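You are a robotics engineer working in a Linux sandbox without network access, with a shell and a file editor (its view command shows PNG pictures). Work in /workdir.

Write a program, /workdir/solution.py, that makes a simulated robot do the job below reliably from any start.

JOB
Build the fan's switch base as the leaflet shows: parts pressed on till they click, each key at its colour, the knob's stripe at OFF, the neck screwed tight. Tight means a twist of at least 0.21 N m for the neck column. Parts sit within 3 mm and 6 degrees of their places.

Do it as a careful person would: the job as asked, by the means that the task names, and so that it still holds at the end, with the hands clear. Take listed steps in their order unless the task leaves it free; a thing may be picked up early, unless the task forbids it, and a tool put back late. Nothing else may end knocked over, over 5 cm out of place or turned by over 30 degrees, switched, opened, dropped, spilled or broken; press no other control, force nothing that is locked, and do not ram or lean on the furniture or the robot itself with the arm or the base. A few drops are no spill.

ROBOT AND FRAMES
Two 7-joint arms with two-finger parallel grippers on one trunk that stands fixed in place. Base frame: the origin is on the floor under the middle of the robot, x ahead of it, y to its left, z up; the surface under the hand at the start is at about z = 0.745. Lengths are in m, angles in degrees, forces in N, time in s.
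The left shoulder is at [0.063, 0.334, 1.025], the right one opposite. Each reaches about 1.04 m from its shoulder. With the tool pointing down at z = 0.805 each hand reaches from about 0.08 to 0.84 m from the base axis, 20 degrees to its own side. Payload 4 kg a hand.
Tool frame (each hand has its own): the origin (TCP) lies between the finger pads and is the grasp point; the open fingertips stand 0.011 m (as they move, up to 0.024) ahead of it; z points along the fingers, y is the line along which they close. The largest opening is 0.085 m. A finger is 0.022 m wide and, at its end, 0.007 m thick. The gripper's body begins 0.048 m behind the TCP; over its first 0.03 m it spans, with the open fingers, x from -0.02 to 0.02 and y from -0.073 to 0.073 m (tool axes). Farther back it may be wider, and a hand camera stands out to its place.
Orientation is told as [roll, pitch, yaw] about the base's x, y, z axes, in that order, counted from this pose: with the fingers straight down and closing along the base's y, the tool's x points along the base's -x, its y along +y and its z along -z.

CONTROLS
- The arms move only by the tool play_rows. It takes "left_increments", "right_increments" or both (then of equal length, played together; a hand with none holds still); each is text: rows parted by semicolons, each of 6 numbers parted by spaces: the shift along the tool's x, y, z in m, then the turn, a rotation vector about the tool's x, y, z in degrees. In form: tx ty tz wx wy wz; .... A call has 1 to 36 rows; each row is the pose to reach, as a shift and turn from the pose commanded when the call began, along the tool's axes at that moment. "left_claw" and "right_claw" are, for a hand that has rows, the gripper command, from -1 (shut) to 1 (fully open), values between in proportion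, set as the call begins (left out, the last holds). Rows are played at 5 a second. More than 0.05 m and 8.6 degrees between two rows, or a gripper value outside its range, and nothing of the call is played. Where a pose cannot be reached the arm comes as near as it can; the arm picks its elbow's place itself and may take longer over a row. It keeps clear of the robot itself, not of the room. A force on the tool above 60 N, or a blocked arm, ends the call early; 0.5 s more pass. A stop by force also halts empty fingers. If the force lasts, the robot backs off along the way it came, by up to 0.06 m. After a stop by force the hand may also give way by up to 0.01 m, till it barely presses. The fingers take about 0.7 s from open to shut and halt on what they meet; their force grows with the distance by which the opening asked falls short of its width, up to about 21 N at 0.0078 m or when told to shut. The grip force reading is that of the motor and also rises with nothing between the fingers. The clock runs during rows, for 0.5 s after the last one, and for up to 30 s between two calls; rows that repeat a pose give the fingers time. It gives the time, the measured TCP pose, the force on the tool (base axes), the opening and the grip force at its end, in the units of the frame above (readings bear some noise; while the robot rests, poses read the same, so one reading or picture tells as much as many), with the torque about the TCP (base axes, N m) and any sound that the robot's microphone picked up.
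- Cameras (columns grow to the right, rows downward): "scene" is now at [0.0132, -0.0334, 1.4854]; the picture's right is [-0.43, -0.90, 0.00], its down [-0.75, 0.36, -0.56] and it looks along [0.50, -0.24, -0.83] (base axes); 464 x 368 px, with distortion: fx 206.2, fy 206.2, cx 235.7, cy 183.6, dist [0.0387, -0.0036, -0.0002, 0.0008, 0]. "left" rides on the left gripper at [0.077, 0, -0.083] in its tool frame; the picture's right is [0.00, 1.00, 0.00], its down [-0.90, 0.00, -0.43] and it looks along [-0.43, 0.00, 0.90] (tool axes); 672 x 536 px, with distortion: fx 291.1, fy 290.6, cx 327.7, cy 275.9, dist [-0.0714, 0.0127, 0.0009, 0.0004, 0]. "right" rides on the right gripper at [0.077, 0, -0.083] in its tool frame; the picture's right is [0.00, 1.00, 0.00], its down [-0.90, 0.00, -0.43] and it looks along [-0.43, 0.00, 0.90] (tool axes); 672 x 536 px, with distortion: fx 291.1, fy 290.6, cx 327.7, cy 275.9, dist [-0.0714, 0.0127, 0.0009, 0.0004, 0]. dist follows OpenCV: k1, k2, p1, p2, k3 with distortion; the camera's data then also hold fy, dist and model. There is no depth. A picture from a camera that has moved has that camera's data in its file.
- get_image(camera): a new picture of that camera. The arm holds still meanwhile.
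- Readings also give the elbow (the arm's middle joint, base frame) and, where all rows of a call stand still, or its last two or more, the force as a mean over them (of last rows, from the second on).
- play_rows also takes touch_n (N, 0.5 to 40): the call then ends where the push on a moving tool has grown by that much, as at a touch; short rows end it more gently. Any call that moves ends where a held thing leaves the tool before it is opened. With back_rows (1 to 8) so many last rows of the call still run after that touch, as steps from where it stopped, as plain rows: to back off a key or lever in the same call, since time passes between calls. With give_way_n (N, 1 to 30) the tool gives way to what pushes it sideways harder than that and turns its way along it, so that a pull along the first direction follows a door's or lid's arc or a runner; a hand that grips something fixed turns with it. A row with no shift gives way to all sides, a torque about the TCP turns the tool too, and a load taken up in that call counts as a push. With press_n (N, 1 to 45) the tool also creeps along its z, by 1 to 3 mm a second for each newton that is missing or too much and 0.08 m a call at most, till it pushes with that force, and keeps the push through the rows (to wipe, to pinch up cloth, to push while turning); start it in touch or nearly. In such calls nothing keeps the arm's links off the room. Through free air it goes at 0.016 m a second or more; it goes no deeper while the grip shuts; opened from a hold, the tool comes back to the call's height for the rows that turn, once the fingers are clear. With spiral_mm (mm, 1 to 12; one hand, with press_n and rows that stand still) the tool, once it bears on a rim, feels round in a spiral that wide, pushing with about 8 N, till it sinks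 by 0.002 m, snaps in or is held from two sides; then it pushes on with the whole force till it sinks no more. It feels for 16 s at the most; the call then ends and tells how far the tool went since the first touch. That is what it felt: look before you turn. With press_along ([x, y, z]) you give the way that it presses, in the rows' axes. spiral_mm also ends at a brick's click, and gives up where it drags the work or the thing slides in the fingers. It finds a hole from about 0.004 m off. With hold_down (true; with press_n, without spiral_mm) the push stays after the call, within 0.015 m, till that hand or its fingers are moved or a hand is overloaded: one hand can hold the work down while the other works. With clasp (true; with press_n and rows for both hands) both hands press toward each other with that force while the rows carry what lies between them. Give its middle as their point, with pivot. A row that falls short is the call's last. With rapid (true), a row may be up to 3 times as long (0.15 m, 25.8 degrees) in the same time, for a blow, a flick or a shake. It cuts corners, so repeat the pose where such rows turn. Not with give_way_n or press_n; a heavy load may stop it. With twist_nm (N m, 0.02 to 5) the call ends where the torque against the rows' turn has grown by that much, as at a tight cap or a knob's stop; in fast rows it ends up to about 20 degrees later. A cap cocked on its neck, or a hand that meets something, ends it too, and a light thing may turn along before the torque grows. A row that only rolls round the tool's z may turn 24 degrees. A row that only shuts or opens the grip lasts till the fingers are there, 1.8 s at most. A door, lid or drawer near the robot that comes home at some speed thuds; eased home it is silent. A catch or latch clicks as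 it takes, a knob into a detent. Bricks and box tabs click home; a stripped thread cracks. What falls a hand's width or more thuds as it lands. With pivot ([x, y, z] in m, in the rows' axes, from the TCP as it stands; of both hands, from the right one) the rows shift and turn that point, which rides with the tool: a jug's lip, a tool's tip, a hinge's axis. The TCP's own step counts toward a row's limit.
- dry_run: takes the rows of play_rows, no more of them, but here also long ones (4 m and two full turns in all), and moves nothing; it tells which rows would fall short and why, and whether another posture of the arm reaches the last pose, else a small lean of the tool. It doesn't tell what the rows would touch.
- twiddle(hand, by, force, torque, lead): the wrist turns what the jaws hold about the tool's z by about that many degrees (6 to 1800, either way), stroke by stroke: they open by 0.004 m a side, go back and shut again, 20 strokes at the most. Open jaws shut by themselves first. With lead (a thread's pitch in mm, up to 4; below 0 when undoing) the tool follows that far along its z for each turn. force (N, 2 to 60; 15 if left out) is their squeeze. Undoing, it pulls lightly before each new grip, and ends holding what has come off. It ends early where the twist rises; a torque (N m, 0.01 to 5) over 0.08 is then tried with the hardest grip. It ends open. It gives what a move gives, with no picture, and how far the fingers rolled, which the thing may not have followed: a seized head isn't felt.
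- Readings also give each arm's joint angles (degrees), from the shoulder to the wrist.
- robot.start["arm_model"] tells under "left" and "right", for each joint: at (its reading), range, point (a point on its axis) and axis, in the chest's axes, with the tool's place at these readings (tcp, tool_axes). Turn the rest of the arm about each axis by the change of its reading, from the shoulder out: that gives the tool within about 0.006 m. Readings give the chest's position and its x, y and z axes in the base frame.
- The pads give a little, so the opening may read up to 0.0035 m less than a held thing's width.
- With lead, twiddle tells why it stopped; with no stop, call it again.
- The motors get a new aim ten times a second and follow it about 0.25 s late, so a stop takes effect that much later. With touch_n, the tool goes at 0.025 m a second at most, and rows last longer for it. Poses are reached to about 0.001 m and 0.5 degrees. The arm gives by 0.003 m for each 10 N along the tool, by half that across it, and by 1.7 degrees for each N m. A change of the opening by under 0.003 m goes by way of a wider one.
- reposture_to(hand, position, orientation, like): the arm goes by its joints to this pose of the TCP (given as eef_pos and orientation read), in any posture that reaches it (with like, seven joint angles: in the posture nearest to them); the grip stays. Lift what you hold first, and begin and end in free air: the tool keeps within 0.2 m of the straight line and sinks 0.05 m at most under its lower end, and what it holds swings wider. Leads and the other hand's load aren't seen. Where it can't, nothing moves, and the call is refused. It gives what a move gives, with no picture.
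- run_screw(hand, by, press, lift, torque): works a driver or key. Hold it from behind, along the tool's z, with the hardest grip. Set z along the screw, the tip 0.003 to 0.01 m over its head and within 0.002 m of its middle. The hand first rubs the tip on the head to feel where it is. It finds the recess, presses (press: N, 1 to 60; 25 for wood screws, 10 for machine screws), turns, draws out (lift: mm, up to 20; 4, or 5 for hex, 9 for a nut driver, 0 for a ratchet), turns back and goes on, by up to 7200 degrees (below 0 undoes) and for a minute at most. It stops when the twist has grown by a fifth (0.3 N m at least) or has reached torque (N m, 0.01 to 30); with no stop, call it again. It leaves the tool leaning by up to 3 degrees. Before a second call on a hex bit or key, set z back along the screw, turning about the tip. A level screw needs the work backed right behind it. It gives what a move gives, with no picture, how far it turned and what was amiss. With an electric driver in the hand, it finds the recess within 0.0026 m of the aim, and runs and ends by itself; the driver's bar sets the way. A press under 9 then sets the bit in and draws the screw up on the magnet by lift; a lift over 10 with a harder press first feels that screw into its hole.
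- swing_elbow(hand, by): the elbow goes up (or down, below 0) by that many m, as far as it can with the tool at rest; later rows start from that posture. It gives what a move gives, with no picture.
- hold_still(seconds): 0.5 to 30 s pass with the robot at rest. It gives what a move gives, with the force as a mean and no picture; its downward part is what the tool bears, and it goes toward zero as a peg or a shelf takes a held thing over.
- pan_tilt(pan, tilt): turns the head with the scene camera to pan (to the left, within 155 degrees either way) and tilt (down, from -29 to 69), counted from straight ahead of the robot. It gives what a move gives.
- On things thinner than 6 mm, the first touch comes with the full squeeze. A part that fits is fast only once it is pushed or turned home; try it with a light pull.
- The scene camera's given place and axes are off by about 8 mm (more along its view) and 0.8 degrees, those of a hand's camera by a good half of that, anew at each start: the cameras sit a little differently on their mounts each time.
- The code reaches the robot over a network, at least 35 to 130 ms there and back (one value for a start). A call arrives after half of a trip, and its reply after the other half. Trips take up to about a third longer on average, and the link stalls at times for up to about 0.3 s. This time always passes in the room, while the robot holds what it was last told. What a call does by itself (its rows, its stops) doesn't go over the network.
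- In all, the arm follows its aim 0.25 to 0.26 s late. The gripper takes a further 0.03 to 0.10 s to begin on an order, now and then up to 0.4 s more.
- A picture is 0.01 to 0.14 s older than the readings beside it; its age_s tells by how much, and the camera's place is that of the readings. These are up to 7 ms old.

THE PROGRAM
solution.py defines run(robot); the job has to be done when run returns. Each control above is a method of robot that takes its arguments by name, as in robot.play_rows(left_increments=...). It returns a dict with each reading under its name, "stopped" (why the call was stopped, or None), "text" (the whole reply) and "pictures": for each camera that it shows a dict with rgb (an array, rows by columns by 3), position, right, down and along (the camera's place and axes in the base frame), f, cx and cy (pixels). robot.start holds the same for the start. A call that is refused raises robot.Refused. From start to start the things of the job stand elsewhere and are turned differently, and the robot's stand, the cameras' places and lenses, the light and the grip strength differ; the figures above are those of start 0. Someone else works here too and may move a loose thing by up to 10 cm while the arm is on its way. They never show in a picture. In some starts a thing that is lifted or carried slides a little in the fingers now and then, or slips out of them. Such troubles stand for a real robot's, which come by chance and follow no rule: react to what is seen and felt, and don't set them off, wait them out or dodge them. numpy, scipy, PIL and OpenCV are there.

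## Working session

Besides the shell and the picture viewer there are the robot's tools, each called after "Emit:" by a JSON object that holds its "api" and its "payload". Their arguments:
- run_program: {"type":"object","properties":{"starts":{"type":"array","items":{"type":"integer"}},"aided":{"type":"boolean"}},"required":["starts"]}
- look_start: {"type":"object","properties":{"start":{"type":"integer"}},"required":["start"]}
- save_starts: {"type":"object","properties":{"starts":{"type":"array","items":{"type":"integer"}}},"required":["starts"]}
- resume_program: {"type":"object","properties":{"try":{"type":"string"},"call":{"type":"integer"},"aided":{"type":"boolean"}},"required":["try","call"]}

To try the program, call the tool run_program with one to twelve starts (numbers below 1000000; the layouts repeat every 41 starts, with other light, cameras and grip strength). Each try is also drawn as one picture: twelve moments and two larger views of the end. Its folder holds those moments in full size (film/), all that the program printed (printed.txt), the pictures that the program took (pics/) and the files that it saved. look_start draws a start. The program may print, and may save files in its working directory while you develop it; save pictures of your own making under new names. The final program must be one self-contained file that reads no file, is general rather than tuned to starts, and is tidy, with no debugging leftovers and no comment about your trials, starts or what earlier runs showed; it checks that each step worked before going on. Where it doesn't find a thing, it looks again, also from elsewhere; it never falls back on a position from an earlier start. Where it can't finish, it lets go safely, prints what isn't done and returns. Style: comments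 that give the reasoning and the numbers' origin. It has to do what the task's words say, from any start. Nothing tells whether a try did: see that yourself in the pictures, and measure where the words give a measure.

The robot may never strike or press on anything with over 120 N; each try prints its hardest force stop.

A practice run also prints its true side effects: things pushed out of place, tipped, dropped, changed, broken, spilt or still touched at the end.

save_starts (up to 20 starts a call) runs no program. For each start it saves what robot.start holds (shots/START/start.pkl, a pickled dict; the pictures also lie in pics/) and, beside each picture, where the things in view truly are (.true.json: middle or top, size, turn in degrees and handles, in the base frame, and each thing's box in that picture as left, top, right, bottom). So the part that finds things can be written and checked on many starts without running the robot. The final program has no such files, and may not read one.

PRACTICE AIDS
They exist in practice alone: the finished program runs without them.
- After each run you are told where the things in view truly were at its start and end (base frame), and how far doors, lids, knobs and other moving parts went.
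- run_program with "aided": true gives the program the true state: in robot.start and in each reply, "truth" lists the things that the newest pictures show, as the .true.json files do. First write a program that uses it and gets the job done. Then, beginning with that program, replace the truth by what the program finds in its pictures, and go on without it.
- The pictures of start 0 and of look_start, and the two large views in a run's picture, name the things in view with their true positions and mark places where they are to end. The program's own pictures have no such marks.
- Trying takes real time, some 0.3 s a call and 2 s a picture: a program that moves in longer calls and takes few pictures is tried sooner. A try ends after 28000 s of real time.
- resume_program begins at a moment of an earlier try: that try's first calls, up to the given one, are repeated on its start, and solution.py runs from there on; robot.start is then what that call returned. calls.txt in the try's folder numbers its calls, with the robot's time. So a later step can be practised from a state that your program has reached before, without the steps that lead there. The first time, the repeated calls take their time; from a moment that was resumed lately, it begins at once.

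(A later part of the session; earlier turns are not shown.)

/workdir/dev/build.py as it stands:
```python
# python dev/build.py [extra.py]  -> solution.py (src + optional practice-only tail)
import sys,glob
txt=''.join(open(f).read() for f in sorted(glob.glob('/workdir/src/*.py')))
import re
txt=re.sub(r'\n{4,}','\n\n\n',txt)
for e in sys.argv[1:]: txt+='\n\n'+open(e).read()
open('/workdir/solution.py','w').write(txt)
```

```bash
cd /workdir; python dev/build.py dev/tail.py; cat src/00_head.py src/45_parts.py src/50_hand.py; cat dev/tail.py
```

```text
import copy
import functools
import itertools
import re

import cv2
import numpy as np
from scipy.spatial import cKDTree
from scipy.spatial.transform import Rotation



# ----------------------------------------------------------------------------------------------
# The parts: where they go, and by which faces they can be held
# ----------------------------------------------------------------------------------------------
class Grip:
    """Two opposite upright faces (mm), `width` apart along the heading `across` and `length` long,
    from z0 up to z1. `ledge` says that they stand on something that the fingertips must stay above."""

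    def __init__(self, across, width, length, z0, z1, at=(0, 0), ledge=False):
        self.across, self.width = across, width * MM
        self.centre = np.r_[at, (z0 + z1) / 2] * MM
        self.face = np.array([(0, y * length, z * (z1 - z0)) for y, z in grid((-0.45, -0.45), (0.5, 0.5), 0.1).reshape(-1, 2)]) * MM
        self.ample = min(22 / length, 1) * min(22 / (z1 - z0), 1)       # the share of the face that a pad can cover
        self.lowest = (z0 + 1.2) * MM if ledge else -1.0


class Part(Thing):
    """`seat` is its place in the foot (mm). `catch` is how far above that it first meets something if
    it comes down beside its place, `lowest` how near to its underside the fingertips may come
    there, and `button` where shut fingers can press it home (None if it has no click)."""

    def __init__(self, name, shape, rests, period, grips, seat, catch, lowest, button):
        super().__init__(name, shape, rests, period)
        self.grips, self.seat, self.catch, self.lowest = grips, np.array(seat) * MM, catch * MM, lowest * MM
        self.button = None if button is None else np.array(button) * MM

    def holds(self):
        """(grip, closing direction) for all ways to close on it; a round grip (across None) has many."""
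        level = heading(np.cross(self.T[2, :3], EZ))
        return [(grip, turn(EZ, across)) for grip in self.grips
                for across in (level + np.arange(0, 180, 15) if grip.across is None else [grip.across])]

    def seats(self):
        """Its poses in the foot's frame that all count as right."""
        return [pose(self.seat, turn(EZ, yaw)) for yaw in range(0, 360, self.period or 30)]

    def right_way_round(self, T, views):
        """A pose that fits its outline, with what the outline cannot tell put right."""
        return self.likest(T, self.T)


class Key(Part):
    """A key's two ends have much the same outline, but the socket shows as a dark spot in one of them."""

    def right_way_round(self, T, views):
        votes = 0.1 * T[:3, 2] @ self.T[:3, 2]          # if neither end shows, it lies as was thought
        for view, (z, out) in itertools.product(views, ((0.0, -1), (self.shape.hi[2], 1))):
            facing = out * T[:3, 2] @ unit(view.pose[:3, 3] - apply(T, z * EZ))
            spot, ring = (view.project(apply(T, at_height(xy * MM, z))) for xy in (grid((-4.5, -3), (5, 4), 1.5).reshape(-1, 2), circle(8.5)))
            if facing > 0.4 and view.shows(ring).all():
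                light = view.rgb.sum(2) + 30.0
                socket = np.percentile(look_up(light, spot), 20) < 0.9 * np.percentile(look_up(light, ring), 25)
                votes += facing * (-out if socket else out)
        return self.likest(T if votes > 0 else T @ turned(np.eye(4), OVERTURNED, self.shape.middle), self.T)


def make_parts():
    """The parts in the leaflet's order. The keys' places are read from the panel later."""
    upright, lying = [UPRIGHT], ON_SIDES[:1]
    inside = [
        Part("weight", WEIGHT, upright + ON_SIDES[2:3], 180, [Grip(0, 36, 70, 0, 22), Grip(90, 70, 36, 0, 22)], (-46, 26, 10), 19, 5, None),
        Part("capacitor", CAPACITOR, upright + lying, 180, [Grip(0, 36, 13, 0, 19), Grip(90, 13, 36, 0, 19)], (0, -2, 10), 6, 7.5, (0, 0, 18.7)),
        Part("switch block", BLOCK, upright + ON_SIDES[:2], 360, [Grip(90, 20, 60, 0, 18), Grip(0, 43, 9, 18, 34, (0, -3), True)],
             (0, -42, 10), 6, 7.5, (14.5, -3, 41)),
        Part("timer", TIMER, upright + ON_SIDES, 360, [Grip(0, 48, 40, 0, 21), Grip(90, 40, 48, 0, 21)], (52, 20, 10), 6, 7.5, (4, 0, 40.5)),
        Part("panel", PANEL, upright, 360, [Grip(None, 38, 8, 8.8, 21, (0, 40), True)], (0, 0, 30), 26, 10, None),
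        Part("neck", NECK, upright + lying, 0, [Grip(None, 30, 8, 24, 52)], (0, 40, 51), 11, 28, None)]
    keys = [Key(f"{colour} key", shape, upright + lying + ON_SIDES[2:3], 180, [Grip(90, 28, 23, 0, 13), Grip(0, 23, 28, 0, 13)],
                (0, -45, 44), 7, 2, (0, 0, 14)) for colour, shape in KEYS.items()]
    outside = [Part("knob", KNOB, upright, 360, [Grip(None, 32, 8, 0, 16)], (56, 20, 41), 9.5, 3, (0, 0, 16.5)),
               Part("lens", LENS, upright + lying, 0, [Grip(None, 16, 6, 0, 11)], (-52, 20, 39), 6, 2, (0, 0, 15))]
    return inside, keys, outside


# ----------------------------------------------------------------------------------------------
# The arms
# ----------------------------------------------------------------------------------------------
CAMERA_AT = np.array([0.0769, 0, -0.0831])      # the hand camera's told place, in tool axes
CAMERA_AIM = unit(np.array([-0.1, 0, 1.0]))     # the middle of the part of its picture that the fingers leave free

# A rack's frame stands at the bench's right front corner. This is its top corner as seen from the foot's
# place (m, base axes); from there its post goes down and its bar back. The arm touches it at 0.09 m.
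RACK, OFF_RACK = np.array([-0.434, -0.316, 1.28]), 0.13


class Trouble(Exception):
    """A step did not go as planned; the caller looks again or gives up."""


class Hand:
    """One arm: its readings, what it can reach, and its moves in base coordinates."""

    def __init__(self, robot, name, readings):
        self.robot, self.name, self.readings = robot, name, readings
        self.aim = self.pose                # rows count from the commanded pose, so it is kept here
        self.clicks, self.sprung = 0, False     # the clicks heard, and whether the last sound was a catch springing open
        self.load = None                    # the part in the fingers
        self.held_at = np.eye(4)            # its pose in tool axes
        self.mount_error, self.wood = np.eye(4), None
        self.rack = np.array([0.28, -0.596, RACK[2]])       # as near as it can stand, till the foot is found
        model = robot.start["arm_model"][name]
        chest = pose(readings["chest position"], np.array(readings["chest axes"]).T)
        self.links = apply(chest, model["point"]), np.array(model["axis"]) @ chest[:3, :3].T, np.radians(model["at"])
        self.tool, self.limits = chest @ pose(model["tcp"], np.array(model["tool_axes"]).T), np.radians(model["range"])
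        self.limits[5, 0] = 0               # the wrist is never to bend through straight
        self.shoulder, elbow, wrist = self.links[0][1::2]
        self.upper_arm, self.forearm = np.linalg.norm(elbow - self.shoulder), np.linalg.norm(wrist - elbow)
        self.wrist_length = np.linalg.norm(self.tool[:3, 3] - wrist)
        self.roll_zero = 0.0
        sign = np.sign(np.dot(model["axis"][6], model["tool_axes"][2]))
        self.roll_zero = sign * model["at"][6] - self.wrist_angles(self.pose, swivel_of(self.links[0]))[1]

    def reading(self, key):
        return np.array(self.readings[f"{self.name}_{key}"], float)

    @property
    def pose(self):
        R = Rotation.from_euler("xyz", self.reading("orientation"), degrees=True).as_matrix()
        return pose(self.reading("eef_pos"), R @ TOOL_DOWN)

    @property
    def width(self):
        return float(self.reading("width"))

    # --- what the arm can reach ---
    def to_wrist(self, T):
        return T[:3, 3] - self.wrist_length * T[:3, 2] - self.shoulder

    def elbow(self, T, swivel=0.0):
        """Where the elbow is, from the shoulder, with the tool at T."""
        line = self.to_wrist(T)
        length, out = min(np.linalg.norm(line), self.upper_arm + self.forearm - MM), unit(line)
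        along = (self.upper_arm ** 2 - self.forearm ** 2 + length ** 2) / (2 * length)
        up = unit(EZ - out[2] * out)
        return along * out + np.sqrt(max(self.upper_arm ** 2 - along ** 2, 0)) * (turn(out, swivel) @ up if swivel else up)

    def wrist_angles(self, T, swivel=0.0):
        """The bend and the roll of the wrist with the tool at T. From bent backward it would come back by way
        of straight and flip over, so there the backward part of the bend counts against the sideways part."""
        line, elbow = self.to_wrist(T), self.elbow(T, swivel)
        forearm, hinge = np.array([line - elbow, np.cross(elbow, line)]) @ T[:3, :3]
        forward, sideways = 90 - angle(np.cross(hinge, forearm), EZ), abs(90 - angle(hinge, EZ))
        bend = angle(forearm, EZ) if forward > 0 else sideways + forward
        return bend, (self.roll_zero + 270 - heading(forearm)) % 360 - 180

    def off_rack(self, *corners):
        """How far the line through these corners of the arm keeps from the rack."""
        points = np.linspace(corners[:-1], corners[1:], 8).reshape(-1, 3) - self.rack
        points[:, ::2] = np.maximum(points[:, ::2], 0)
        return np.linalg.norm(points, axis=1).min()

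    def reaches(self, T, spare=1.0):
        """The wrist bends to 117 degrees and rolls to 175, and swings wildly when it is nearly
        straight. Goals keep well inside that; poses on the way (`spare` 0) only just."""
        line = self.to_wrist(T)
        if not 0.26 + 0.02 * spare < np.linalg.norm(line) < self.upper_arm + self.forearm - 0.003 - 0.005 * spare:
            return False
        corners = self.shoulder, self.shoulder + self.elbow(T), self.shoulder + line, T[:3, 3]
        if line[1] < -0.1 and self.off_rack(*corners) < OFF_RACK + 0.02 * (spare - 1):
            return False
        bend, roll = self.wrist_angles(T)
        return 5 + 4 * spare < bend < 113 - 5 * spare and abs(roll) < 168 - 10 * spare

    def drawn_in(self, T):
        """T, moved level toward the shoulder as far as it must be for the arm to reach it."""
        line = self.to_wrist(T)
        most = np.sqrt(max((self.upper_arm + self.forearm - 0.006) ** 2 - line[2] ** 2, 0))
        return shifted(T, -unit(line * [1, 1, 0]) * max(np.linalg.norm(line[:2]) - most, 0))

    def straight_way(self, A, B):
        """Poses a row apart from A to B, rolling the way round that the wrist allows; None if the
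        arm cannot follow them."""
        twist = heading(A[:3, :3].T @ align(B[:3, 2], A[:3, 2]) @ B[:3, 0])
        twist += 360 * round((self.wrist_angles(B)[1] - self.wrist_angles(A)[1] - twist) / 360)
        poses = [self.drawn_in(T) for T in between(A, B, 0.04, twist)]
        rolls = [self.wrist_angles(T)[1] for T in [A] + poses]
        if all(self.reaches(T, 0) for T in poses[2:]) and np.abs(np.diff(rolls)).max() < 60:
            return poses

    def way(self, A, B):
        """The straight way, or else one through an upright pose at half reach, where the wrist is well bent."""
        if poses := self.straight_way(A, B):
            return poses
        middle = np.r_[self.shoulder[:2] + 0.56 * unit((A + B)[:2, 3] / 2 - self.shoulder[:2]), max(A[2, 3], B[2, 3]) + 0.03]
        for via in sorted((pose(middle, tool_axes(yaw)) for yaw in range(0, 360, 45)), key=lambda T: gap(A, T) + gap(T, B)):
            if (first := self.straight_way(A, via)) and (second := self.straight_way(via, B)):
                return first + second

    # --- where the elbow goes ---
    def chain(self, joints):
        """For these joint angles: the tool's pose, its Jacobian, and a point on each joint's axis."""
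        moved, points, axes = np.eye(4), [], []
        for point, axis, zero, joint in zip(*self.links, joints):
            points.append(apply(moved, point))
            axes.append(moved[:3, :3] @ axis)
            moved = moved @ turned(np.eye(4), turn(axis, np.degrees(joint - zero)), point)
        T = moved @ self.tool
        return T, np.c_[np.cross(axes, T[:3, 3] - points), axes].T, np.array(points)

    def follow(self, joints, goal):
        """The joint angles after a short move. The arm takes the least joint motion that will do."""
        for _ in range(2):
            T, J, _ = self.chain(joints)
            miss = np.r_[(goal - T)[:3, 3], rotvec(goal[:3, :3] @ T[:3, :3].T)]
            joints = joints + J.T @ np.linalg.solve(J @ J.T + 1e-4 * np.eye(6), miss)
        return joints

    def swung(self, joints, degrees):
        """The joint angles with the elbow swung round and the tool where it is."""
        T, J, points = self.chain(joints)
        idle = np.linalg.svd(J)[2][6]
        return self.follow(joints + idle * np.radians(degrees) / (J[3:, :3] @ idle[:3] @ unit(points[5] - points[1])), T)

    def strain(self, joints, poses):
        """How badly the arm would fare along these poses: near the rack, near a joint's stop, and with
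        its elbow far from the top at the end, which the reach and the roll were worked out for."""
        worst = 0
        for T in poses:
            joints = self.follow(joints, T)
            points, to_stop = self.chain(joints)[2], np.degrees(((joints[:, None] - self.limits) * [1, -1]).min())
            worst = max(worst, 500 * (OFF_RACK - self.off_rack(*points[1::2], T[:3, 3])), (5 - to_stop) / 2)
        return worst + max(abs(swivel_of(points)) - 22, 0) / 4

    def set_elbow_for(self, poses):
        """The elbow drifts as the wrist rolls. Where that would end badly, swing it the other way first,
        in steps so small that the tool stays put."""
        now = np.radians(self.reading("joint angles"))
        least, best = self.strain(now, poses), []
        for way in (-12, 12):
            steps = [now]
            while len(steps) < min(least, 5):
                steps.append(self.swung(steps[-1], way))
                if (strain := self.strain(steps[-1], poses) + len(steps) - 1) < least:
                    least, best = strain, steps[1:]
        if least > 15:
            raise Trouble("the arm has no safe posture for the way there")
        for joints in best:
            self.call("reposture_to", hand=self.name, position=self.reading("eef_pos").tolist(),
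                      orientation=self.reading("orientation").tolist(), like=np.degrees(joints).tolist())
            self.aim = self.pose

    # --- calls ---
    def call(self, control, **arguments):
        try:
            reply = getattr(self.robot, control)(**arguments)
        except self.robot.Refused as refusal:
            raise Trouble(f"{control} was refused: {refusal}") from None
        self.readings.update({k: v for k, v in reply.items() if k not in ("pictures", "text", "stopped")})
        for sound in re.findall("snap|pop", reply.get("heard") or ""):
            self.clicks, self.sprung = self.clicks + (sound == "snap"), sound == "pop"
        return reply

    def play(self, poses, opening=None, **options):
        """One call of play_rows through these poses. Gives the reason if it was stopped."""
        steps = [inv(self.aim) @ T for T in poses]
        options[f"{self.name}_increments"] = ";".join(
            " ".join(f"{v:.5f}" for v in np.r_[S[:3, 3], np.degrees(rotvec(S[:3, :3]))]) for S in steps)
        if opening is not None:
            options[f"{self.name}_claw"] = float(np.clip(2 * opening / OPEN - 1, -1, 1))
        stopped, end = self.call("play_rows", **options)["stopped"], poses[-1]
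        touched = "on the row's line" in (stopped or "")
        if touched:
            row = int(re.search(r"row (\d+)", stopped)[1])
            before, end = ([self.aim] + poses)[row - 1:row + 1]
            line = unit((end - before)[:3, 3])
            end = shifted(end, line * (line @ (self.pose - end)[:3, 3]))
        miss = inv(end) @ self.pose
        if (stopped and not touched) or "press_n" in options:
            self.aim = self.pose
        elif np.linalg.norm(self.reading("force")) > 6:         # it bears on something, and the arm gives
            self.aim = end
        elif np.linalg.norm(miss[:3, 3]) > 3 * MM:
            self.aim = self.pose
        else:   # Each move lands some 0.7 mm off; only what stays over several is a wrong idea of the aim.
            self.aim = end @ nudged(np.eye(4), 0.25 * np.r_[miss[:3, 3], rotvec(miss[:3, :3])], np.zeros(3))
        if self.load and (self.width < 0.004 or "left the tool" in (stopped or "")):
            self.load.T, self.load = self.pose @ self.held_at, None
            raise Trouble("it slipped out of the fingers")
        return stopped

    def move(self, poses, opening=None):
        """Go through these poses in free air."""
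        for first in range(0, len(poses), 35):
            rows = poses[first:first + 35]
            stopped = self.play([halfway(self.aim, rows[0])] + rows, opening)       # half a row, to set off gently
            if stopped or gap(self.pose, rows[-1]) > 0.008:
                raise Trouble(f"the arm did not get where it should ({stopped or 'out of reach'})")

    def slide(self, by, step=0.02):
        self.move([self.drawn_in(T) for T in between(self.aim, shifted(self.aim, by), step)])

    def feel(self, by, force, step):
        """Move straight till the push has grown by `force`. The arm stops 0.25 s late, which adds
        about 2 N for each mm of `step`."""
        return self.play(between(self.aim, shifted(self.aim, by), max(step, np.linalg.norm(by) / 35)), touch_n=force)

    def set_opening(self, opening):
        self.play([self.aim], opening)

    def let_go(self, opening):
        self.load.T, self.load = self.pose @ self.held_at, None
        self.set_opening(opening)

    def picture(self):
        view = View(self.call("get_image", camera=self.name)["pictures"][self.name], self)
        fingers, links, body = gripper(round(self.width / MM))
        own = [apply(self.pose, solid.corners * [1, side, 1]) for solid in fingers + links + body[:1] for side in (1, -1)]
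        view.leave_out(own, 3 if self.mount_error[:3, 3].any() else 20)
        view.past_fingers = view.free
        if self.load:
            view.leave_out([apply(self.pose @ self.held_at, self.load.shape.corners)], 8)
        return view


def swivel_of(points):
    """How far (degrees) an arm's elbow is swung from straight above the line from shoulder to wrist."""
    line, elbow = unit(points[5] - points[1]), points[3] - points[1]
    up = unit(EZ - line[2] * line)
    return np.degrees(np.arctan2(np.cross(line, up) @ elbow, up @ elbow))


def gap(A, B):
    """How far apart two poses are: the way that a point 0.1 m from them has to go, at the most."""
    return np.linalg.norm(A[:3, 3] - B[:3, 3]) + 0.1 * np.linalg.norm(rotvec(A[:3, :3].T @ B[:3, :3]))


def halfway(A, B):
    return pose((A + B)[:3, 3] / 2, A[:3, :3] @ cv2.Rodrigues(rotvec(A[:3, :3].T @ B[:3, :3]) / 2)[0])


def between(A, B, step, twist=None):
    """Rows, a `step` and 8 degrees apart at the most, along the straight line from A to B. The tool's
    z swings over while it rolls by `twist`."""
    swing = align(A[:3, 2], B[:3, 2])
    twist = heading(A[:3, :3].T @ swing.T @ B[:3, 0]) if twist is None else twist
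    count = max(np.linalg.norm(B[:3, 3] - A[:3, 3]) / step, np.hypot(twist, angle(A[:3, 2], B[:3, 2])) / 8, 0.5)
    return [pose(A[:3, 3] + s * (B - A)[:3, 3], cv2.Rodrigues(s * rotvec(swing))[0] @ A[:3, :3] @ turn(EZ, s * twist))
            for s in np.linspace(0, 1, int(np.ceil(count - 0.01)) + 1)[1:]]


def tool_axes(yaw, fingers=-EZ):
    """The tool's axes with the fingers along this direction; seen from the camera they lie toward `yaw`."""
    return align(-EZ, fingers) @ turn(EZ, yaw) @ TOOL_DOWN


def leaning(toward, degrees):
    """The direction that leans from straight down by `degrees` toward a heading."""
    return turn(EZ, toward) @ turn(EY, -degrees) @ -EZ


def viewing(place, distance, R):
    """The tool's pose, with the axes R, from which its camera sees this place from this distance."""
    return pose(place - R @ (CAMERA_AT + distance * CAMERA_AIM), R)
# ---------------- practice only: logging ----------------
import pickle as _pk, time as _time, traceback as _tb
np.set_printoptions(precision=1,suppress=True,linewidth=250)
class _Rec:
    def __init__(s,robot):
        s.r=robot;s.Refused=robot.Refused;s.start=robot.start;s.f=open('log.pkl','wb');s.keep('start',{},robot.start,0)
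    def keep(s,n,k,r,t):
        r=dict(r);r['pictures']={c:{a:b for a,b in p.items() if a!='rgb'} for c,p in r.get('pictures',{}).items()};r.pop('text',0)
        _pk.dump((n,k,r,t),s.f);s.f.flush()
    def __getattr__(s,n):
        def call(**k):
            t=_time.time()
            try: out=getattr(s.r,n)(**k)
            except s.Refused as e: s.keep(n,k,{'refused':str(e)},0);raise
            s.keep(n,k,out,_time.time()-t);return out
        return call
_S=dict(f=None,n=0,clock=0,truth={},job=None,pic=0)
_NAME={'iron ballast weight':'weight','top panel':'panel','key switch block':'switch block','clockwork timer':'timer','neck column':'neck','timer knob':'knob','lamp lens':'lens','desk fan foot':'foot'}
def _say(*a): print(f"{_S['n']:3d} {_S['clock']:5.0f}",*a,file=_S['f'],flush=True)
def _vs(th,T=None):
    T=th.T if T is None else T
    if T is None: return 'None'
    m=apply(T,th.shape.middle);txt=f"at {m*1000} yaw {heading(T[:3,0]):.1f} tilt {angle(T[:3,2],EZ):.0f}"
    L=[t for t in _S['truth'] if _NAME.get(t['name'],t['name'])==th.name or (t['name']=='speed key' and th.name.endswith(' key'))]
    if L:
        t=min(L,key=lambda t:np.linalg.norm(t['centre']-m));p=th.period or 1e-9
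        e=(m-t['centre'])*1000
        if th.name=='foot': e=(T[:3,3]-[*t['centre'][:2],t['foot_top_z'][0]])*1000
        txt+=f" | ERR {e} dyaw {(heading(T[:3,0])-t['yaw']+p/2)%p-p/2:.1f} true tilt {t['tilt']}"
    return txt
def _wrap(owner,name,after=None,before=None):
    g=globals();f=g[name] if owner is None else getattr(owner,name)
    def w(*a,**k):
        if before: _say(before(*a,**k))
        t=_time.process_time();r=f(*a,**k);t=_time.process_time()-t
        if after:
            x=after(r,*a,**k)
            if x: _say(x+(f' ({t:.1f}s)' if t>1.5 else ''))
        return r
    if owner is None: g[name]=w
    else: setattr(owner,name,w)
def _call(r,h,control,**k):
    _S['n']+=1;_S['clock']=r.get('clock',_S['clock'])
    if 'truth' in r and control=='get_image': _S['truth']=r['truth']
    if control=='get_image': _S['pic']+=1;return f"  picture {_S['pic']}"
    o={a:b for a,b in k.items() if 'incre' not in a and a not in('hand','like','position','orientation')};rows=k.get(h.name+'_increments','').count(';')+1
    st=(r.get('stopped') or '');st='TOUCH '+st[11:17] if 'as was asked' in st else st[:110]
    ex={a:r[a] for a in ('heard','fingers rolled') if r.get(a)}
    J=h.reading('joint angles')
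    return f"  {control[:5]} x{rows} {o or ''} p={h.pose[:3,3]*1000} F={h.reading('force')} w={h.width*1000:.1f} q6,7={J[5]:.0f},{J[6]:.0f} sw={swivel_of(h.chain(np.radians(J))[2]):.0f} rk={h.off_rack(*h.chain(np.radians(J))[2][1::2]):.2f} {st} {ex or ''}".replace('right_claw','claw')
_wrap(Hand,'call',_call)
_wrap(Scene,'search',lambda r,s,th,v,near=None,within=0:f"    search {th.name} n={len(v)} w={within} -> {r[1]:.2f} {_vs(th,r[0]) if r[0] is not None else None}")
_wrap(Lookout,'spot',lambda r,s,p,v:f"   spot {p.name} same={r} {_vs(p)}")
_wrap(Lookout,'fit_foot',lambda r,s,*a:f"   foot share {r[1]:.2f} {_vs(s.foot,r[0])}")
_wrap(Lookout,'get_bearings',lambda r,s:f"bearings mount {s.hand.mount_error[:3,3]*1000} {np.degrees(rotvec(s.hand.mount_error[:3,:3]))} wood {s.hand.wood} foot {_vs(s.foot)} leaflet {s.leaflet.T is not None} cloth {len(s.scene.cloth)} bench {len(s.scene.bench)}")
_wrap(None,'choose_grasp',lambda g,h,s,p,f:f"   grasp {'SEAT' if g.seat is not None else 'UP' if g.rest is UPRIGHT else 'LYING'} w={g.grip.width*1000:.0f} open={g.opening*1000:.0f} lean={angle(g.tool[:3,2],-EZ):.0f} skew={g.skew} cost={g.cost:.1f} tip={(g.tool[:3,3]+fingertip(g.grip.width)*g.tool[:3,2])*1000} room={1000*room_to_take(Room(s,p),p,g,g.opening):.1f}")
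_wrap(Job,'assemble',before=lambda j,p:f"=== {p.name}")
for _n in ('take','put_down','seat','finish','back_off','press_home','screw','withdraw','read_key_places','click_together'): _wrap(Job,_n,before=lambda *a,_n=_n:f" -- {_n}")
def _hold(r,j,v):
    h=j.hand;m=h.held_at@inv(j.landmarks[2]);T=h.pose@h.held_at
    return f"   hold ok={r} n={len(j.landmarks[1])} moved {m[:3,3]*1000} {np.degrees(rotvec(m[:3,:3]))} {_vs(h.load,T)}"
_wrap(Job,'check_hold',_hold)
_wrap(Job,'sink',lambda r,j,p,o:f"   sink {r} off {(j.hand.pose[:3,3]-o(0)[:3,3])*1000}")
_wrap(Job,'peck',lambda r,j,p,o:f"   peck {r} off {(j.hand.pose[:3,3]-o(0)[:3,3])*1000}")
_wrap(Job,'push',lambda r,j,*f:f"   push {j.hand.clicks} sprung {j.hand.sprung}")
_wrap(Scene,'refine',lambda r,s,th,T,v,re_,doubt=None:f"   edges {r[1]:.2f} colours {score(s.evidence(th,v),r[0][None])[0]:.2f}" if doubt==(2,2,0,0,0,3) else None)
_wrap(Job,'inspect',lambda r,j,p,s:f"   inspect ok apart {1000*p.apart(j.foot.T@s):.1f} {_vs(p)}")
_FIT=[]
_wrap(Lookout,'add_to_foot',lambda r,s,p,seat:_FIT.append((p.name,seat)))
_print=print
def print(*a,**k):
    if 'file' not in k: _say('!!!',*a);a=[str(x)[:150] for x in a]
    _print(*a,**k)
_run=run
def run(robot):
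    _S['f']=open('steps.txt','w')
    try: _run(robot if hasattr(type(robot),'replay') else _Rec(robot))
    except Exception: _say(_tb.format_exc());raise
```

```bash
cd /workdir; cat src/60_plan.py
```

```text
# ----------------------------------------------------------------------------------------------
# Planning: room for the hand, routes, viewpoints and grasps
# ----------------------------------------------------------------------------------------------
SOFT = 0.015            # cloth gives way, so the hand may come this much closer to it than to hard things


@functools.lru_cache(maxsize=None)
def gripper_planes(opening_mm, links=True):
    solids = [solid for group in gripper(opening_mm)[::1 if links else 2] for solid in group]
    corners = np.vstack([solid.corners * [1, side, 1] for solid in solids for side in (1, -1)])
    return np.vstack([s.normals for s in solids]).T.astype(np.float32), np.concatenate([s.offsets for s in solids]), corners


def hand_distance(T, opening, points, links=True):
    """How far the hand at T keeps from the nearest of these points; 0.03 m stands for any more."""
    q = apply(inv(T), points)
    q[:, 1] = np.abs(q[:, 1])
    q = q[(q[:, 2] < 0.055) & (q[:, 1] < 0.11) & (np.abs(q[:, 0] - 0.02) < 0.11)].astype(np.float32)
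    normals, offsets, _ = gripper_planes(round(opening / MM), links)
    return (q @ normals - offsets).reshape(len(q), len(offsets) // 6, 6).max(2).min(initial=0.03)


class Room:
    """The obstacles of a scene, but for the things `left_out`, as points."""

    def __init__(self, scene, *left_out):
        self.scene = scene
        points = np.vstack([apply(thing.T, thing.shape.cloud) for thing in scene.others(*left_out)] + [np.zeros((0, 3))])
        points = points[np.argsort(-points[:, 2])]          # the hand comes from above: keep the top of each 2.5 mm column
        self.points = points[np.unique(np.round(points[:, :2] / 0.0025) @ [1, 4096], return_index=True)[1]]

    def beside(self, T, opening):
        """The hand's distance from the things on the bench."""
        return min(hand_distance(T, opening, self.points), hand_distance(T, opening, self.scene.cloth) + SOFT)

    def above(self, points):
        return (points[:, 2] - self.scene.floor(points[:, :2], 3 * MM)).min()

    def under(self, T, opening):
        """The hand's height above the bench and the board."""
        return self.above(apply(T, gripper_planes(round(opening / MM))[2]))

    def around(self, shape, T):
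        """A carried part's distance from the things on the bench."""
        q = apply(inv(T), np.vstack([self.points, self.scene.cloth - SOFT * EZ]))
        return shape.distance(q[np.linalg.norm(q - shape.middle, axis=1) < shape.radius + 0.03]).min(initial=0.03)

    def free(self, T, opening, load=None, held_at=None):
        room = min(self.beside(T, opening), self.under(T, opening))
        if load:
            room = min(room, self.around(load.shape, T @ held_at), self.above(apply(T @ held_at, load.shape.rough)))
        return room


def route(hand, room, goal, opening):
    """Rows from the hand's aim to the goal: the straight way, lifted where it has to be to keep 22 mm
    from everything. A carried part stays low like this, and cannot fall far."""
    start, way = hand.aim, hand.way(hand.aim, goal)
    if way is None:
        raise Trouble("the arm has no way to there")
    way = [start] + way

    def free(T):
        return room.free(T, opening, hand.load, hand.held_at)

    def raised(T, z):
        return hand.drawn_in(shifted(T, EZ * (z - T[2, 3])))

    ends, heights = [(T, free(T)) for T in (start, goal)], []
    for T in way:
        wanted = min([0.022] + [max(own, 0) + 0.25 * gap(T, end) - 0.002 for end, own in ends])
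        heights.append(next((z for z in T[2, 3] + np.arange(0, 0.35, 0.01) if free(raised(T, z)) >= wanted or T is start), None))
    if None in heights:
        raise Trouble("the way is blocked")
    needs = np.where(np.array(heights) > [T[2, 3] for T in way], heights, 0)
    needs = np.maximum(needs, np.maximum(np.r_[needs[1:], 0], np.r_[0, needs[:-1]]))       # rise a row early, sink a row late
    needs = np.minimum(np.maximum.accumulate(needs), np.maximum.accumulate(needs[::-1])[::-1])
    corners = [start] + [raised(T, max(z, T[2, 3])) for T, z in zip(way, needs)] + [goal]
    rows = []
    for A, B in zip(corners, corners[1:]):      # the arm rounds corners off, the less the slower it goes
        rows += between(A, B, 0.045 if np.linalg.norm((B - A)[:2, 3]) > 0.01 else 0.02) if gap(A, B) > 0.1 * MM else []
    return rows[:-1] + [halfway(([start] + rows)[-2], goal), goal] if rows else [goal]


def viewpoint(hand, scene, place, size, sight, left_out=()):
    """A tool pose from which the camera sees what is within `size` of a place from near by, as far as
    may be along `sight`."""
    room, near = Room(scene, hand.load), max(0.17, 2.1 * size)
    around = np.vstack([at_height(place[:2] + circle(0.4 * min(size, 0.05), n=6), place[2]), place])
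    options = []
    for fingers in [-EZ] + [leaning(toward, lean) for toward in range(0, 360, 30) for lean in (15, 30, 45)]:
        for yaw in range(0, 360, 30):
            R = tool_axes(yaw, fingers)
            cost = angle(R @ CAMERA_AIM, sight) / 15 + np.arccos(np.clip((np.sum(R * hand.aim[:3, :3]) - 1) / 2, -1, 1))
            options += [(cost + 5 * (far - 1), viewing(place, near * far, R)) for far in (1, 1.25, 1.6, 2.1)]
    best, least = None, np.inf
    for cost, T in sorted(options, key=lambda option: option[0]):
        if cost < least and hand.reaches(T, 3) and room.free(T, hand.width if hand.load else OPEN, hand.load, hand.held_at) > 0.022:
            eye = apply(T, CAMERA_AT)
            hidden = [other.shape.blocks(apply(inv(other.T), around), apply(inv(other.T), eye)) for other in scene.others(*left_out)]
            cost += 3 * max(np.any(hidden + [np.zeros(len(around), bool)], 0).sum() - 1, 0)
            if cost < least and hand.way(hand.aim, T):
                best, least = T, cost
    if best is None:
        raise Trouble("no place to look from")
    return best


class Grasp:
    """A way to take a part: the tool's pose in the part's frame, and where the part is then to go.
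    That is its seat (in the foot's frame), or else a `rest` on the bench for a better grasp."""

    def __init__(self, grip, tool, cost, seat=None, rest=UPRIGHT, skew=0):
        self.grip, self.tool, self.cost, self.seat, self.rest, self.skew = grip, tool, cost, seat, rest, skew
        self.opening = OPEN

    def at(self, T):
        return T @ self.tool

    def way_up(self, T):
        """The direction nearest to straight up in which the open fingers can leave the part."""
        closing = self.at(T)[:3, 1]
        return unit(EZ - closing[2] * closing)


PAD_SHIFTS = grid((-8, -10), (8.1, 15), 1.0).reshape(-1, 2) * MM        # along the tool's x and z, from a face's centre


def pad_places(scene, part, grip, axes, R, rest=None):
    """Where the pads can lie on a grip's faces with the tool's axes R (in the part's frame), as
    (cost, tool pose). The fingertips stay off the bench. Put down in a `rest`, the part should
    meet the bench before they do, or at least be let go from no more than 5 mm above it."""
    face = grip.face @ axes.T @ R
    covered = (np.abs(face[:, 0] - PAD_SHIFTS[:, :1]) < 0.011) & (np.abs(PAD_SHIFTS[:, 1:] - face[:, 2] - 0.016) < 0.016)
    hold = np.minimum(covered.mean(1) / grip.ample, 0.85)
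    lever = np.abs(covered @ grip.face[:, 1]) / np.maximum(covered.sum(1), 1)
    cost = 6 * (0.85 - hold) + 200 * lever + 60 * np.abs(PAD_SHIFTS[:, 0]) + 5 * PAD_SHIFTS[:, 1]
    tips = grip.centre + PAD_SHIFTS @ R[:, ::2].T
    corners = tips[:, None] + rectangle(-0.011, 0.011, -grip.width / 2 - 0.014, grip.width / 2 + 0.014) @ R[:, :2].T
    lying = apply(part.T, corners)
    good = (hold > 0.25) & ((lying[..., 2] - scene.floor(lying[..., :2], 3 * MM)).min(1) > 1.7 * MM)
    good &= corners[..., 2].min(1) >= max(grip.lowest, part.lowest if rest is None else -1) - 1e-6
    if rest is not None:
        beneath = (part.shape.corners @ rest[2]).min() - (corners @ rest[2]).min(1)
        good, cost = good & (beneath < 5 * MM), cost + 600 * np.maximum(beneath + 1.5 * MM, 0)
    places = []
    while good.any() and len(places) < 4:       # the best, and three that are shallower
        i = np.flatnonzero(good)[cost[good].argmin()]
        places.append((cost[i], pose(tips[i] - fingertip(grip.width) * R[:, 2], R)))
        good &= PAD_SHIFTS[:, 1] < PAD_SHIFTS[i, 1] - 1.5 * MM
    return places


def grasps(hand, scene, part, foot, skews):
    """All grasps that the arm reaches, with a cost that does not yet know of obstacles. Only with the
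    fingers straight down the part can it go to its seat. A part that has fallen over, or is so far
    off that the hand must lean, is first put down near by. A `skew` turns the fingers off its faces."""
    up, present = part.T[2, :3], part.resting(part.T)
    for (grip, axes), lean, skew in itertools.product(part.holds(), [-64, -52, -8, 8, 52, 64, *range(-180, 180, 15)], skews):
        closing, fingers = turn(up, skew) @ axes[:, 0], turn(up, skew) @ turn(axes[:, 0], lean) @ -EZ
        slant = angle(fingers, -up)
        for side in (1, -1) if slant < 65 else ():
            R = np.c_[np.cross(side * closing, fingers), side * closing, fingers]
            rough = part.T @ pose(grip.centre - 0.02 * fingers, R)
            if not hand.reaches(shifted(rough, 0.01 * unit(-hand.to_wrist(rough))), 0):
                continue
            bend, roll = hand.wrist_angles(rough)
            cost = slant / 60 + abs(skew) / 8 + max(20 - bend, 0) / 5 + abs(roll - hand.wrist_angles(hand.aim)[1]) / 400
            if part.shape is PANEL:         # closed across the hub's offset, the panel would swing down in the fingers
                cost += 6 * closing[0] ** 2
            if lean == skew == 0 and not (part.astray and up[2] < 0.9999):
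                for (extra, tool), seat in itertools.product(pad_places(scene, part, grip, axes, R), part.seats()):
                    if hand.reaches(part.T @ tool) and hand.reaches(shifted(foot @ seat @ tool, EZ * (part.catch + 0.008))):
                        yield Grasp(grip, tool, cost + extra + abs(hand.wrist_angles(foot @ seat @ tool)[1] - roll) / 400, seat=seat)
            better = turn(closing, -90 * np.sign(lean)) if present is OVERTURNED else UPRIGHT       # a quarter turn at a time
            for rest, delay in {0: (better, 5), int(present is not better): (present, 5 if present is better else 14)}.values():
                if angle(rest @ fingers, -EZ) < 65 and (rest is present or not skew):
                    for extra, tool in pad_places(scene, part, grip, axes, R, rest):
                        hand_low = (apply(tool, gripper_planes(round(grip.width / MM))[2]) @ rest[2]).min()
                        if hand.reaches(part.T @ tool) and hand_low > (part.shape.corners @ rest[2]).min() - 5 * MM:
                            yield Grasp(grip, tool, cost + extra + delay + angle(rest @ fingers, -EZ) / 60, rest=rest, skew=skew)


def crowding(room, ample):
    """What it costs to have this little room; below a fifth of `ample` it is out of the question."""
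    return 8 * max(1 - room / ample, 0) ** 2 if room > 0.2 * ample else np.inf


def room_to_take(room, part, grasp, opening):
    T, up = grasp.at(part.T), grasp.way_up(part.T)
    own = hand_distance(grasp.tool, opening, part.shape.cloud, links=False)
    if own < 0.5 * MM or room.under(T, opening) < 1.2 * MM:
        return -1.0
    if any(room.beside(T, narrower) < 0 for narrower in np.arange(opening - 0.012, grasp.grip.width + 0.006, -0.012)):
        return -1.0             # something stands between a finger and the part
    return min(room.beside(shifted(T, up * h), opening) for h in (0, 0.015))


def choose_grasp(hand, scene, part, foot):
    """The grasp with the best hold and the most room, at the part and at its seat. Narrower fingers
    need less room, but a better aim. Skewed grasps are weighed only if the square ones are poor, and
    one that may brush a neighbour (the hand's model is a little too big) only if there is no other."""
    room, best, lowest = Room(scene, part), None, np.inf
    square = (0,), {16: 0, 10: 0.4, 6: 1.5, 4: 3}
    skewed = (-30, -22, -15, -8, -4, 4, 8, 15, 22, 30), {45: 0, 35: 0.2, 25: 0.4, 16: 1}
    for (skews, spares), slack, poor in ((square, 0, 0), (skewed, 0, 11), (square, 0.004, 99), (skewed, 0.004, 99)):
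        for grasp in sorted(grasps(hand, scene, part, foot, skews), key=lambda grasp: grasp.cost) if lowest > poor else ():
            cost = grasp.cost
            if cost < lowest and grasp.seat is not None:
                cost += crowding(room.beside(foot @ grasp.seat @ grasp.tool, grasp.grip.width + 0.004) + 0.001, 0.003)
            for spare, extra in spares.items():
                opening = min(grasp.grip.width + spare * MM, OPEN)
                if cost + extra < lowest:
                    total = cost + extra + crowding(room_to_take(room, part, grasp, opening) + slack, 0.006)
                    if total < lowest and hand.way(hand.aim, grasp.at(part.T)):
                        best, lowest, grasp.opening = grasp, total, opening
    if best is None:
        raise Trouble(f"no way to take the {part.name}")
    return best


def choose_rest(hand, scene, part, rest):
    """The tool's pose for putting the held part down on a free, flat spot where the hand reaches it
    without leaning. A lying part is laid so that the hand can come at it aslant from its top end."""
    room, start, opening = Room(scene, part), hand.aim, hand.width + 0.012
    spots = scene.bench[np.abs(np.linalg.norm(scene.bench - hand.shoulder[:2], axis=1) - 0.53) < 0.14 - part.shape.radius / 3]
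    flat = np.abs(scene.off_board(spots)[0]) - np.linalg.norm((part.shape.rough - part.shape.middle)[:, :2], axis=1).max()
    space = cKDTree(np.vstack([room.points[:, :2], scene.cloth[:, :2], scene.beyond])).query(spots)[0] - part.shape.radius
    edge = np.where(scene.off_board(spots)[0] > 0, 0.04, 0.015) - flat       # beside the board the fingers need room from it
    cost = 40 * np.maximum(0.06 - space, 0) + 40 * np.maximum(edge, 0) + 3 * np.linalg.norm(spots - start[:2, 3], axis=1)
    good = (flat > 0.012 - part.shape.radius / 4) & (space > 0.02 - part.shape.radius / 5)
    turns = Rotation.from_rotvec(np.radians(np.arange(0, 360, 15))[:, None] * EZ).as_matrix() @ rest

    def can_be_stood_up(T):
        toward = heading(-T[:3, 2])
        tools = [pose(apply(T, part.shape.middle) - 0.012 * leaning(toward, lean), tool_axes(toward + roll, leaning(toward, lean)))
                 for lean, roll in ((30, 0), (60, 180))]
        return all(hand.reaches(tool, 2) and room.beside(tool, OPEN) > 0.008 and room.under(tool, OPEN) > -0.006 for tool in tools)

    spots = (spot for spot in spots[good][np.argsort(cost[good])] if hand.reaches(pose(np.r_[spot, TABLE + 0.05], tool_axes(180)), 4))
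    for spot in itertools.islice(spots, 200):
        poses = scene.settle(part, turns, np.tile(spot, (len(turns), 1)))
        for T in sorted(poses, key=lambda T: gap(T @ inv(hand.held_at), start)):
            tool, side = T @ inv(hand.held_at), scene.off_board(apply(T, part.shape.rough)[:, :2])[0]
            beneath = max(scene.floor(spot) - apply(tool, gripper_planes(round(opening / MM))[2])[:, 2].min(), 0)
            tool = shifted(tool, EZ * beneath)
            if (min(side.max(), -side.min()) < -0.005 and hand.reaches(tool, 2) and (rest is UPRIGHT or can_be_stood_up(T))
                    and room.under(tool, opening) > -0.1 * MM and room.beside(tool, opening) > 0.008
                    and room.around(part.shape, T) > 0.015 and hand.way(start, tool)):
                return tool
    raise Trouble(f"no room to put the {part.name} down")
```

```bash
cd /workdir/dev; cat pall.sh; (time bash pall.sh) 2>&1 | tail -50 | cut -c1-220
```

```text
cd /workdir/dev; export OMP_NUM_THREADS=1; python p1.py $(seq 0 2 40) > /tmp/a.txt 2>&1 & python p1.py $(seq 1 2 39) > /tmp/b.txt 2>&1; wait; cat /tmp/a.txt /tmp/b.txt | sort -n
0 11s 440 3 rep1 rk0.15 stop15 sw25 miss1
1 13s 560 4 rep8 rk0.14 stop6 sw25 miss2 timer:S45/r20/o16/c7.2 neck:S60/r30/o16/c6.6
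2 11s 431 3 rep4 rk0.13 stop13 sw26 miss4
3 13s 382 3 rep6 rk0.14 stop14 sw23 miss2
4 10s 415 4 rep1 rk0.14 stop7 sw26 miss29
5 no foot
6 14s 500 4 rep5 rk0.15 stop7 sw26 miss6 weight:S45/r30/o16/c7.4
7 15s 490 5 rep9 rk0.15 stop15 sw26 miss2 timer:S45/r10/o16/c7.6 neck:L90/r12/o16/c14.4 neck:S64/r30/o16/c6.7 white key:S15/r30/o16/c8.5
8 12s 469 4 rep6 rk0.14 stop16 sw25 miss2 lens:S60/r6/o16/c8.7
9 15s 549 6 rep6 rk0.14 stop6 sw26 miss2 timer:S64/r5/o25/c10.6 knob:d0/r5/o16/c0.9
10 no foot
11 17s 473 5 rep10 rk0.19 stop10 sw26 miss1 neck:L90/r8/o16/c14.7 neck:S60/r30/o16/c6.6 red key:S45/r17/o10/c11.4 white key:S30/r30/o16/c8.9
12 12s 442 4 rep7 rk0.14 stop10 sw23 miss4 capacitor:S45/r18/o16/c7.7 timer:d0/r15/o16/c3.8
13 11s 375 2 rep2 rk0.16 stop12 sw21 miss4 capacitor:d0/r4/o6/c1.6
14 no foot
15 12s 392 2 rep5 rk0.18 stop15 sw22 miss1 neck:S60/r16/o16/c6.7
16 12s 482 5 rep9 rk0.13 stop7 sw22 miss6 weight:S30/r5/o16/c7.6 capacitor:L64/r6/o10/c17.4 capacitor:S30/r30/o16/c10.2 red key:S30/r30/o16/c9.6
17 11s 391 2 rep8 rk0.15 stop12 sw25 miss1 timer:S45/r30/o16/c7.4 blue key:d0/r4/o10/c0.5
18 no foot
19 13s 464 5 rep4 rk0.13 stop18 sw25 miss1
20 13s 454 3 rep3 rk0.14 stop13 sw26 miss5 capacitor:d0/r30/o16/c3.3 switch block:S64/r23/o10/c10.1 panel:S30/r30/o16/c8.6
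21 no foot
22 12s 428 3 rep6 rk0.13 stop4 sw23 miss3 capacitor:S45/r10/o45/c10.1 timer:d0/r4/o10/c3.5 yellow key:S20/r30/o45/c10.1
23 14s 464 4 rep4 rk0.17 stop16 sw26 miss3 capacitor:S45/r5/o16/c8.9
24 12s 401 2 rep4 rk0.15 stop17 sw25 miss3
25 13s 481 4 rep7 rk0.14 stop18 sw26 miss0 switch block:S52/r30/o10/c10.5 neck:L105/r30/o16/c14.6 neck:S64/r30/o16/c6.7
26 18s 464 3 rep4 rk0.15 stop9 sw25 miss0 red key:d0/r15/o16/c3.2 lens:L90/r30/o16/c14.3 lens:S30/r30/o16/c11.0
27 13s 536 5 rep8 rk0.15 stop10 sw25 miss3 weight:S60/r17/o15/c7.4
28 no foot
29 10s 397 2 rep7 rk0.13 stop13 sw25 miss8
30 14s 562 5 rep11 rk0.14 stop7 sw26 miss3 capacitor:S45/r8/o10/c12.3 timer:S60/r4/o16/c8.0
31 13s 459 4 rep7 rk0.13 stop8 sw26 miss0 red key:S64/r30/o16/c10.3
32 12s 465 6 rep4 rk0.13 stop13 sw24 miss2 yellow key:S45/r30/o16/c9.0
33 11s 398 2 rep1 rk0.18 stop16 sw23 miss0
34 10s 398 4 rep1 rk0.14 stop15 sw24 miss3
35 12s 449 3 rep3 rk0.15 stop13 sw23 miss4 knob:d0/r3/o10/c1.1
36 13s 493 4 rep11 rk0.15 stop3 sw26 miss2 switch block:S52/r13/o10/c10.5 neck:S60/r14/o16/c6.6
37 11s 454 3 rep2 rk0.14 stop15 sw26 miss2
38 12s 415 2 rep1 rk0.14 stop6 sw25 miss1 yellow key:S30/r30/o16/c9.3
39 9s 375 1 rep2 rk0.14 stop17 sw25 miss0
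40 no foot

real	3m48.083s
user	6m52.350s
sys	0m0.521s
```

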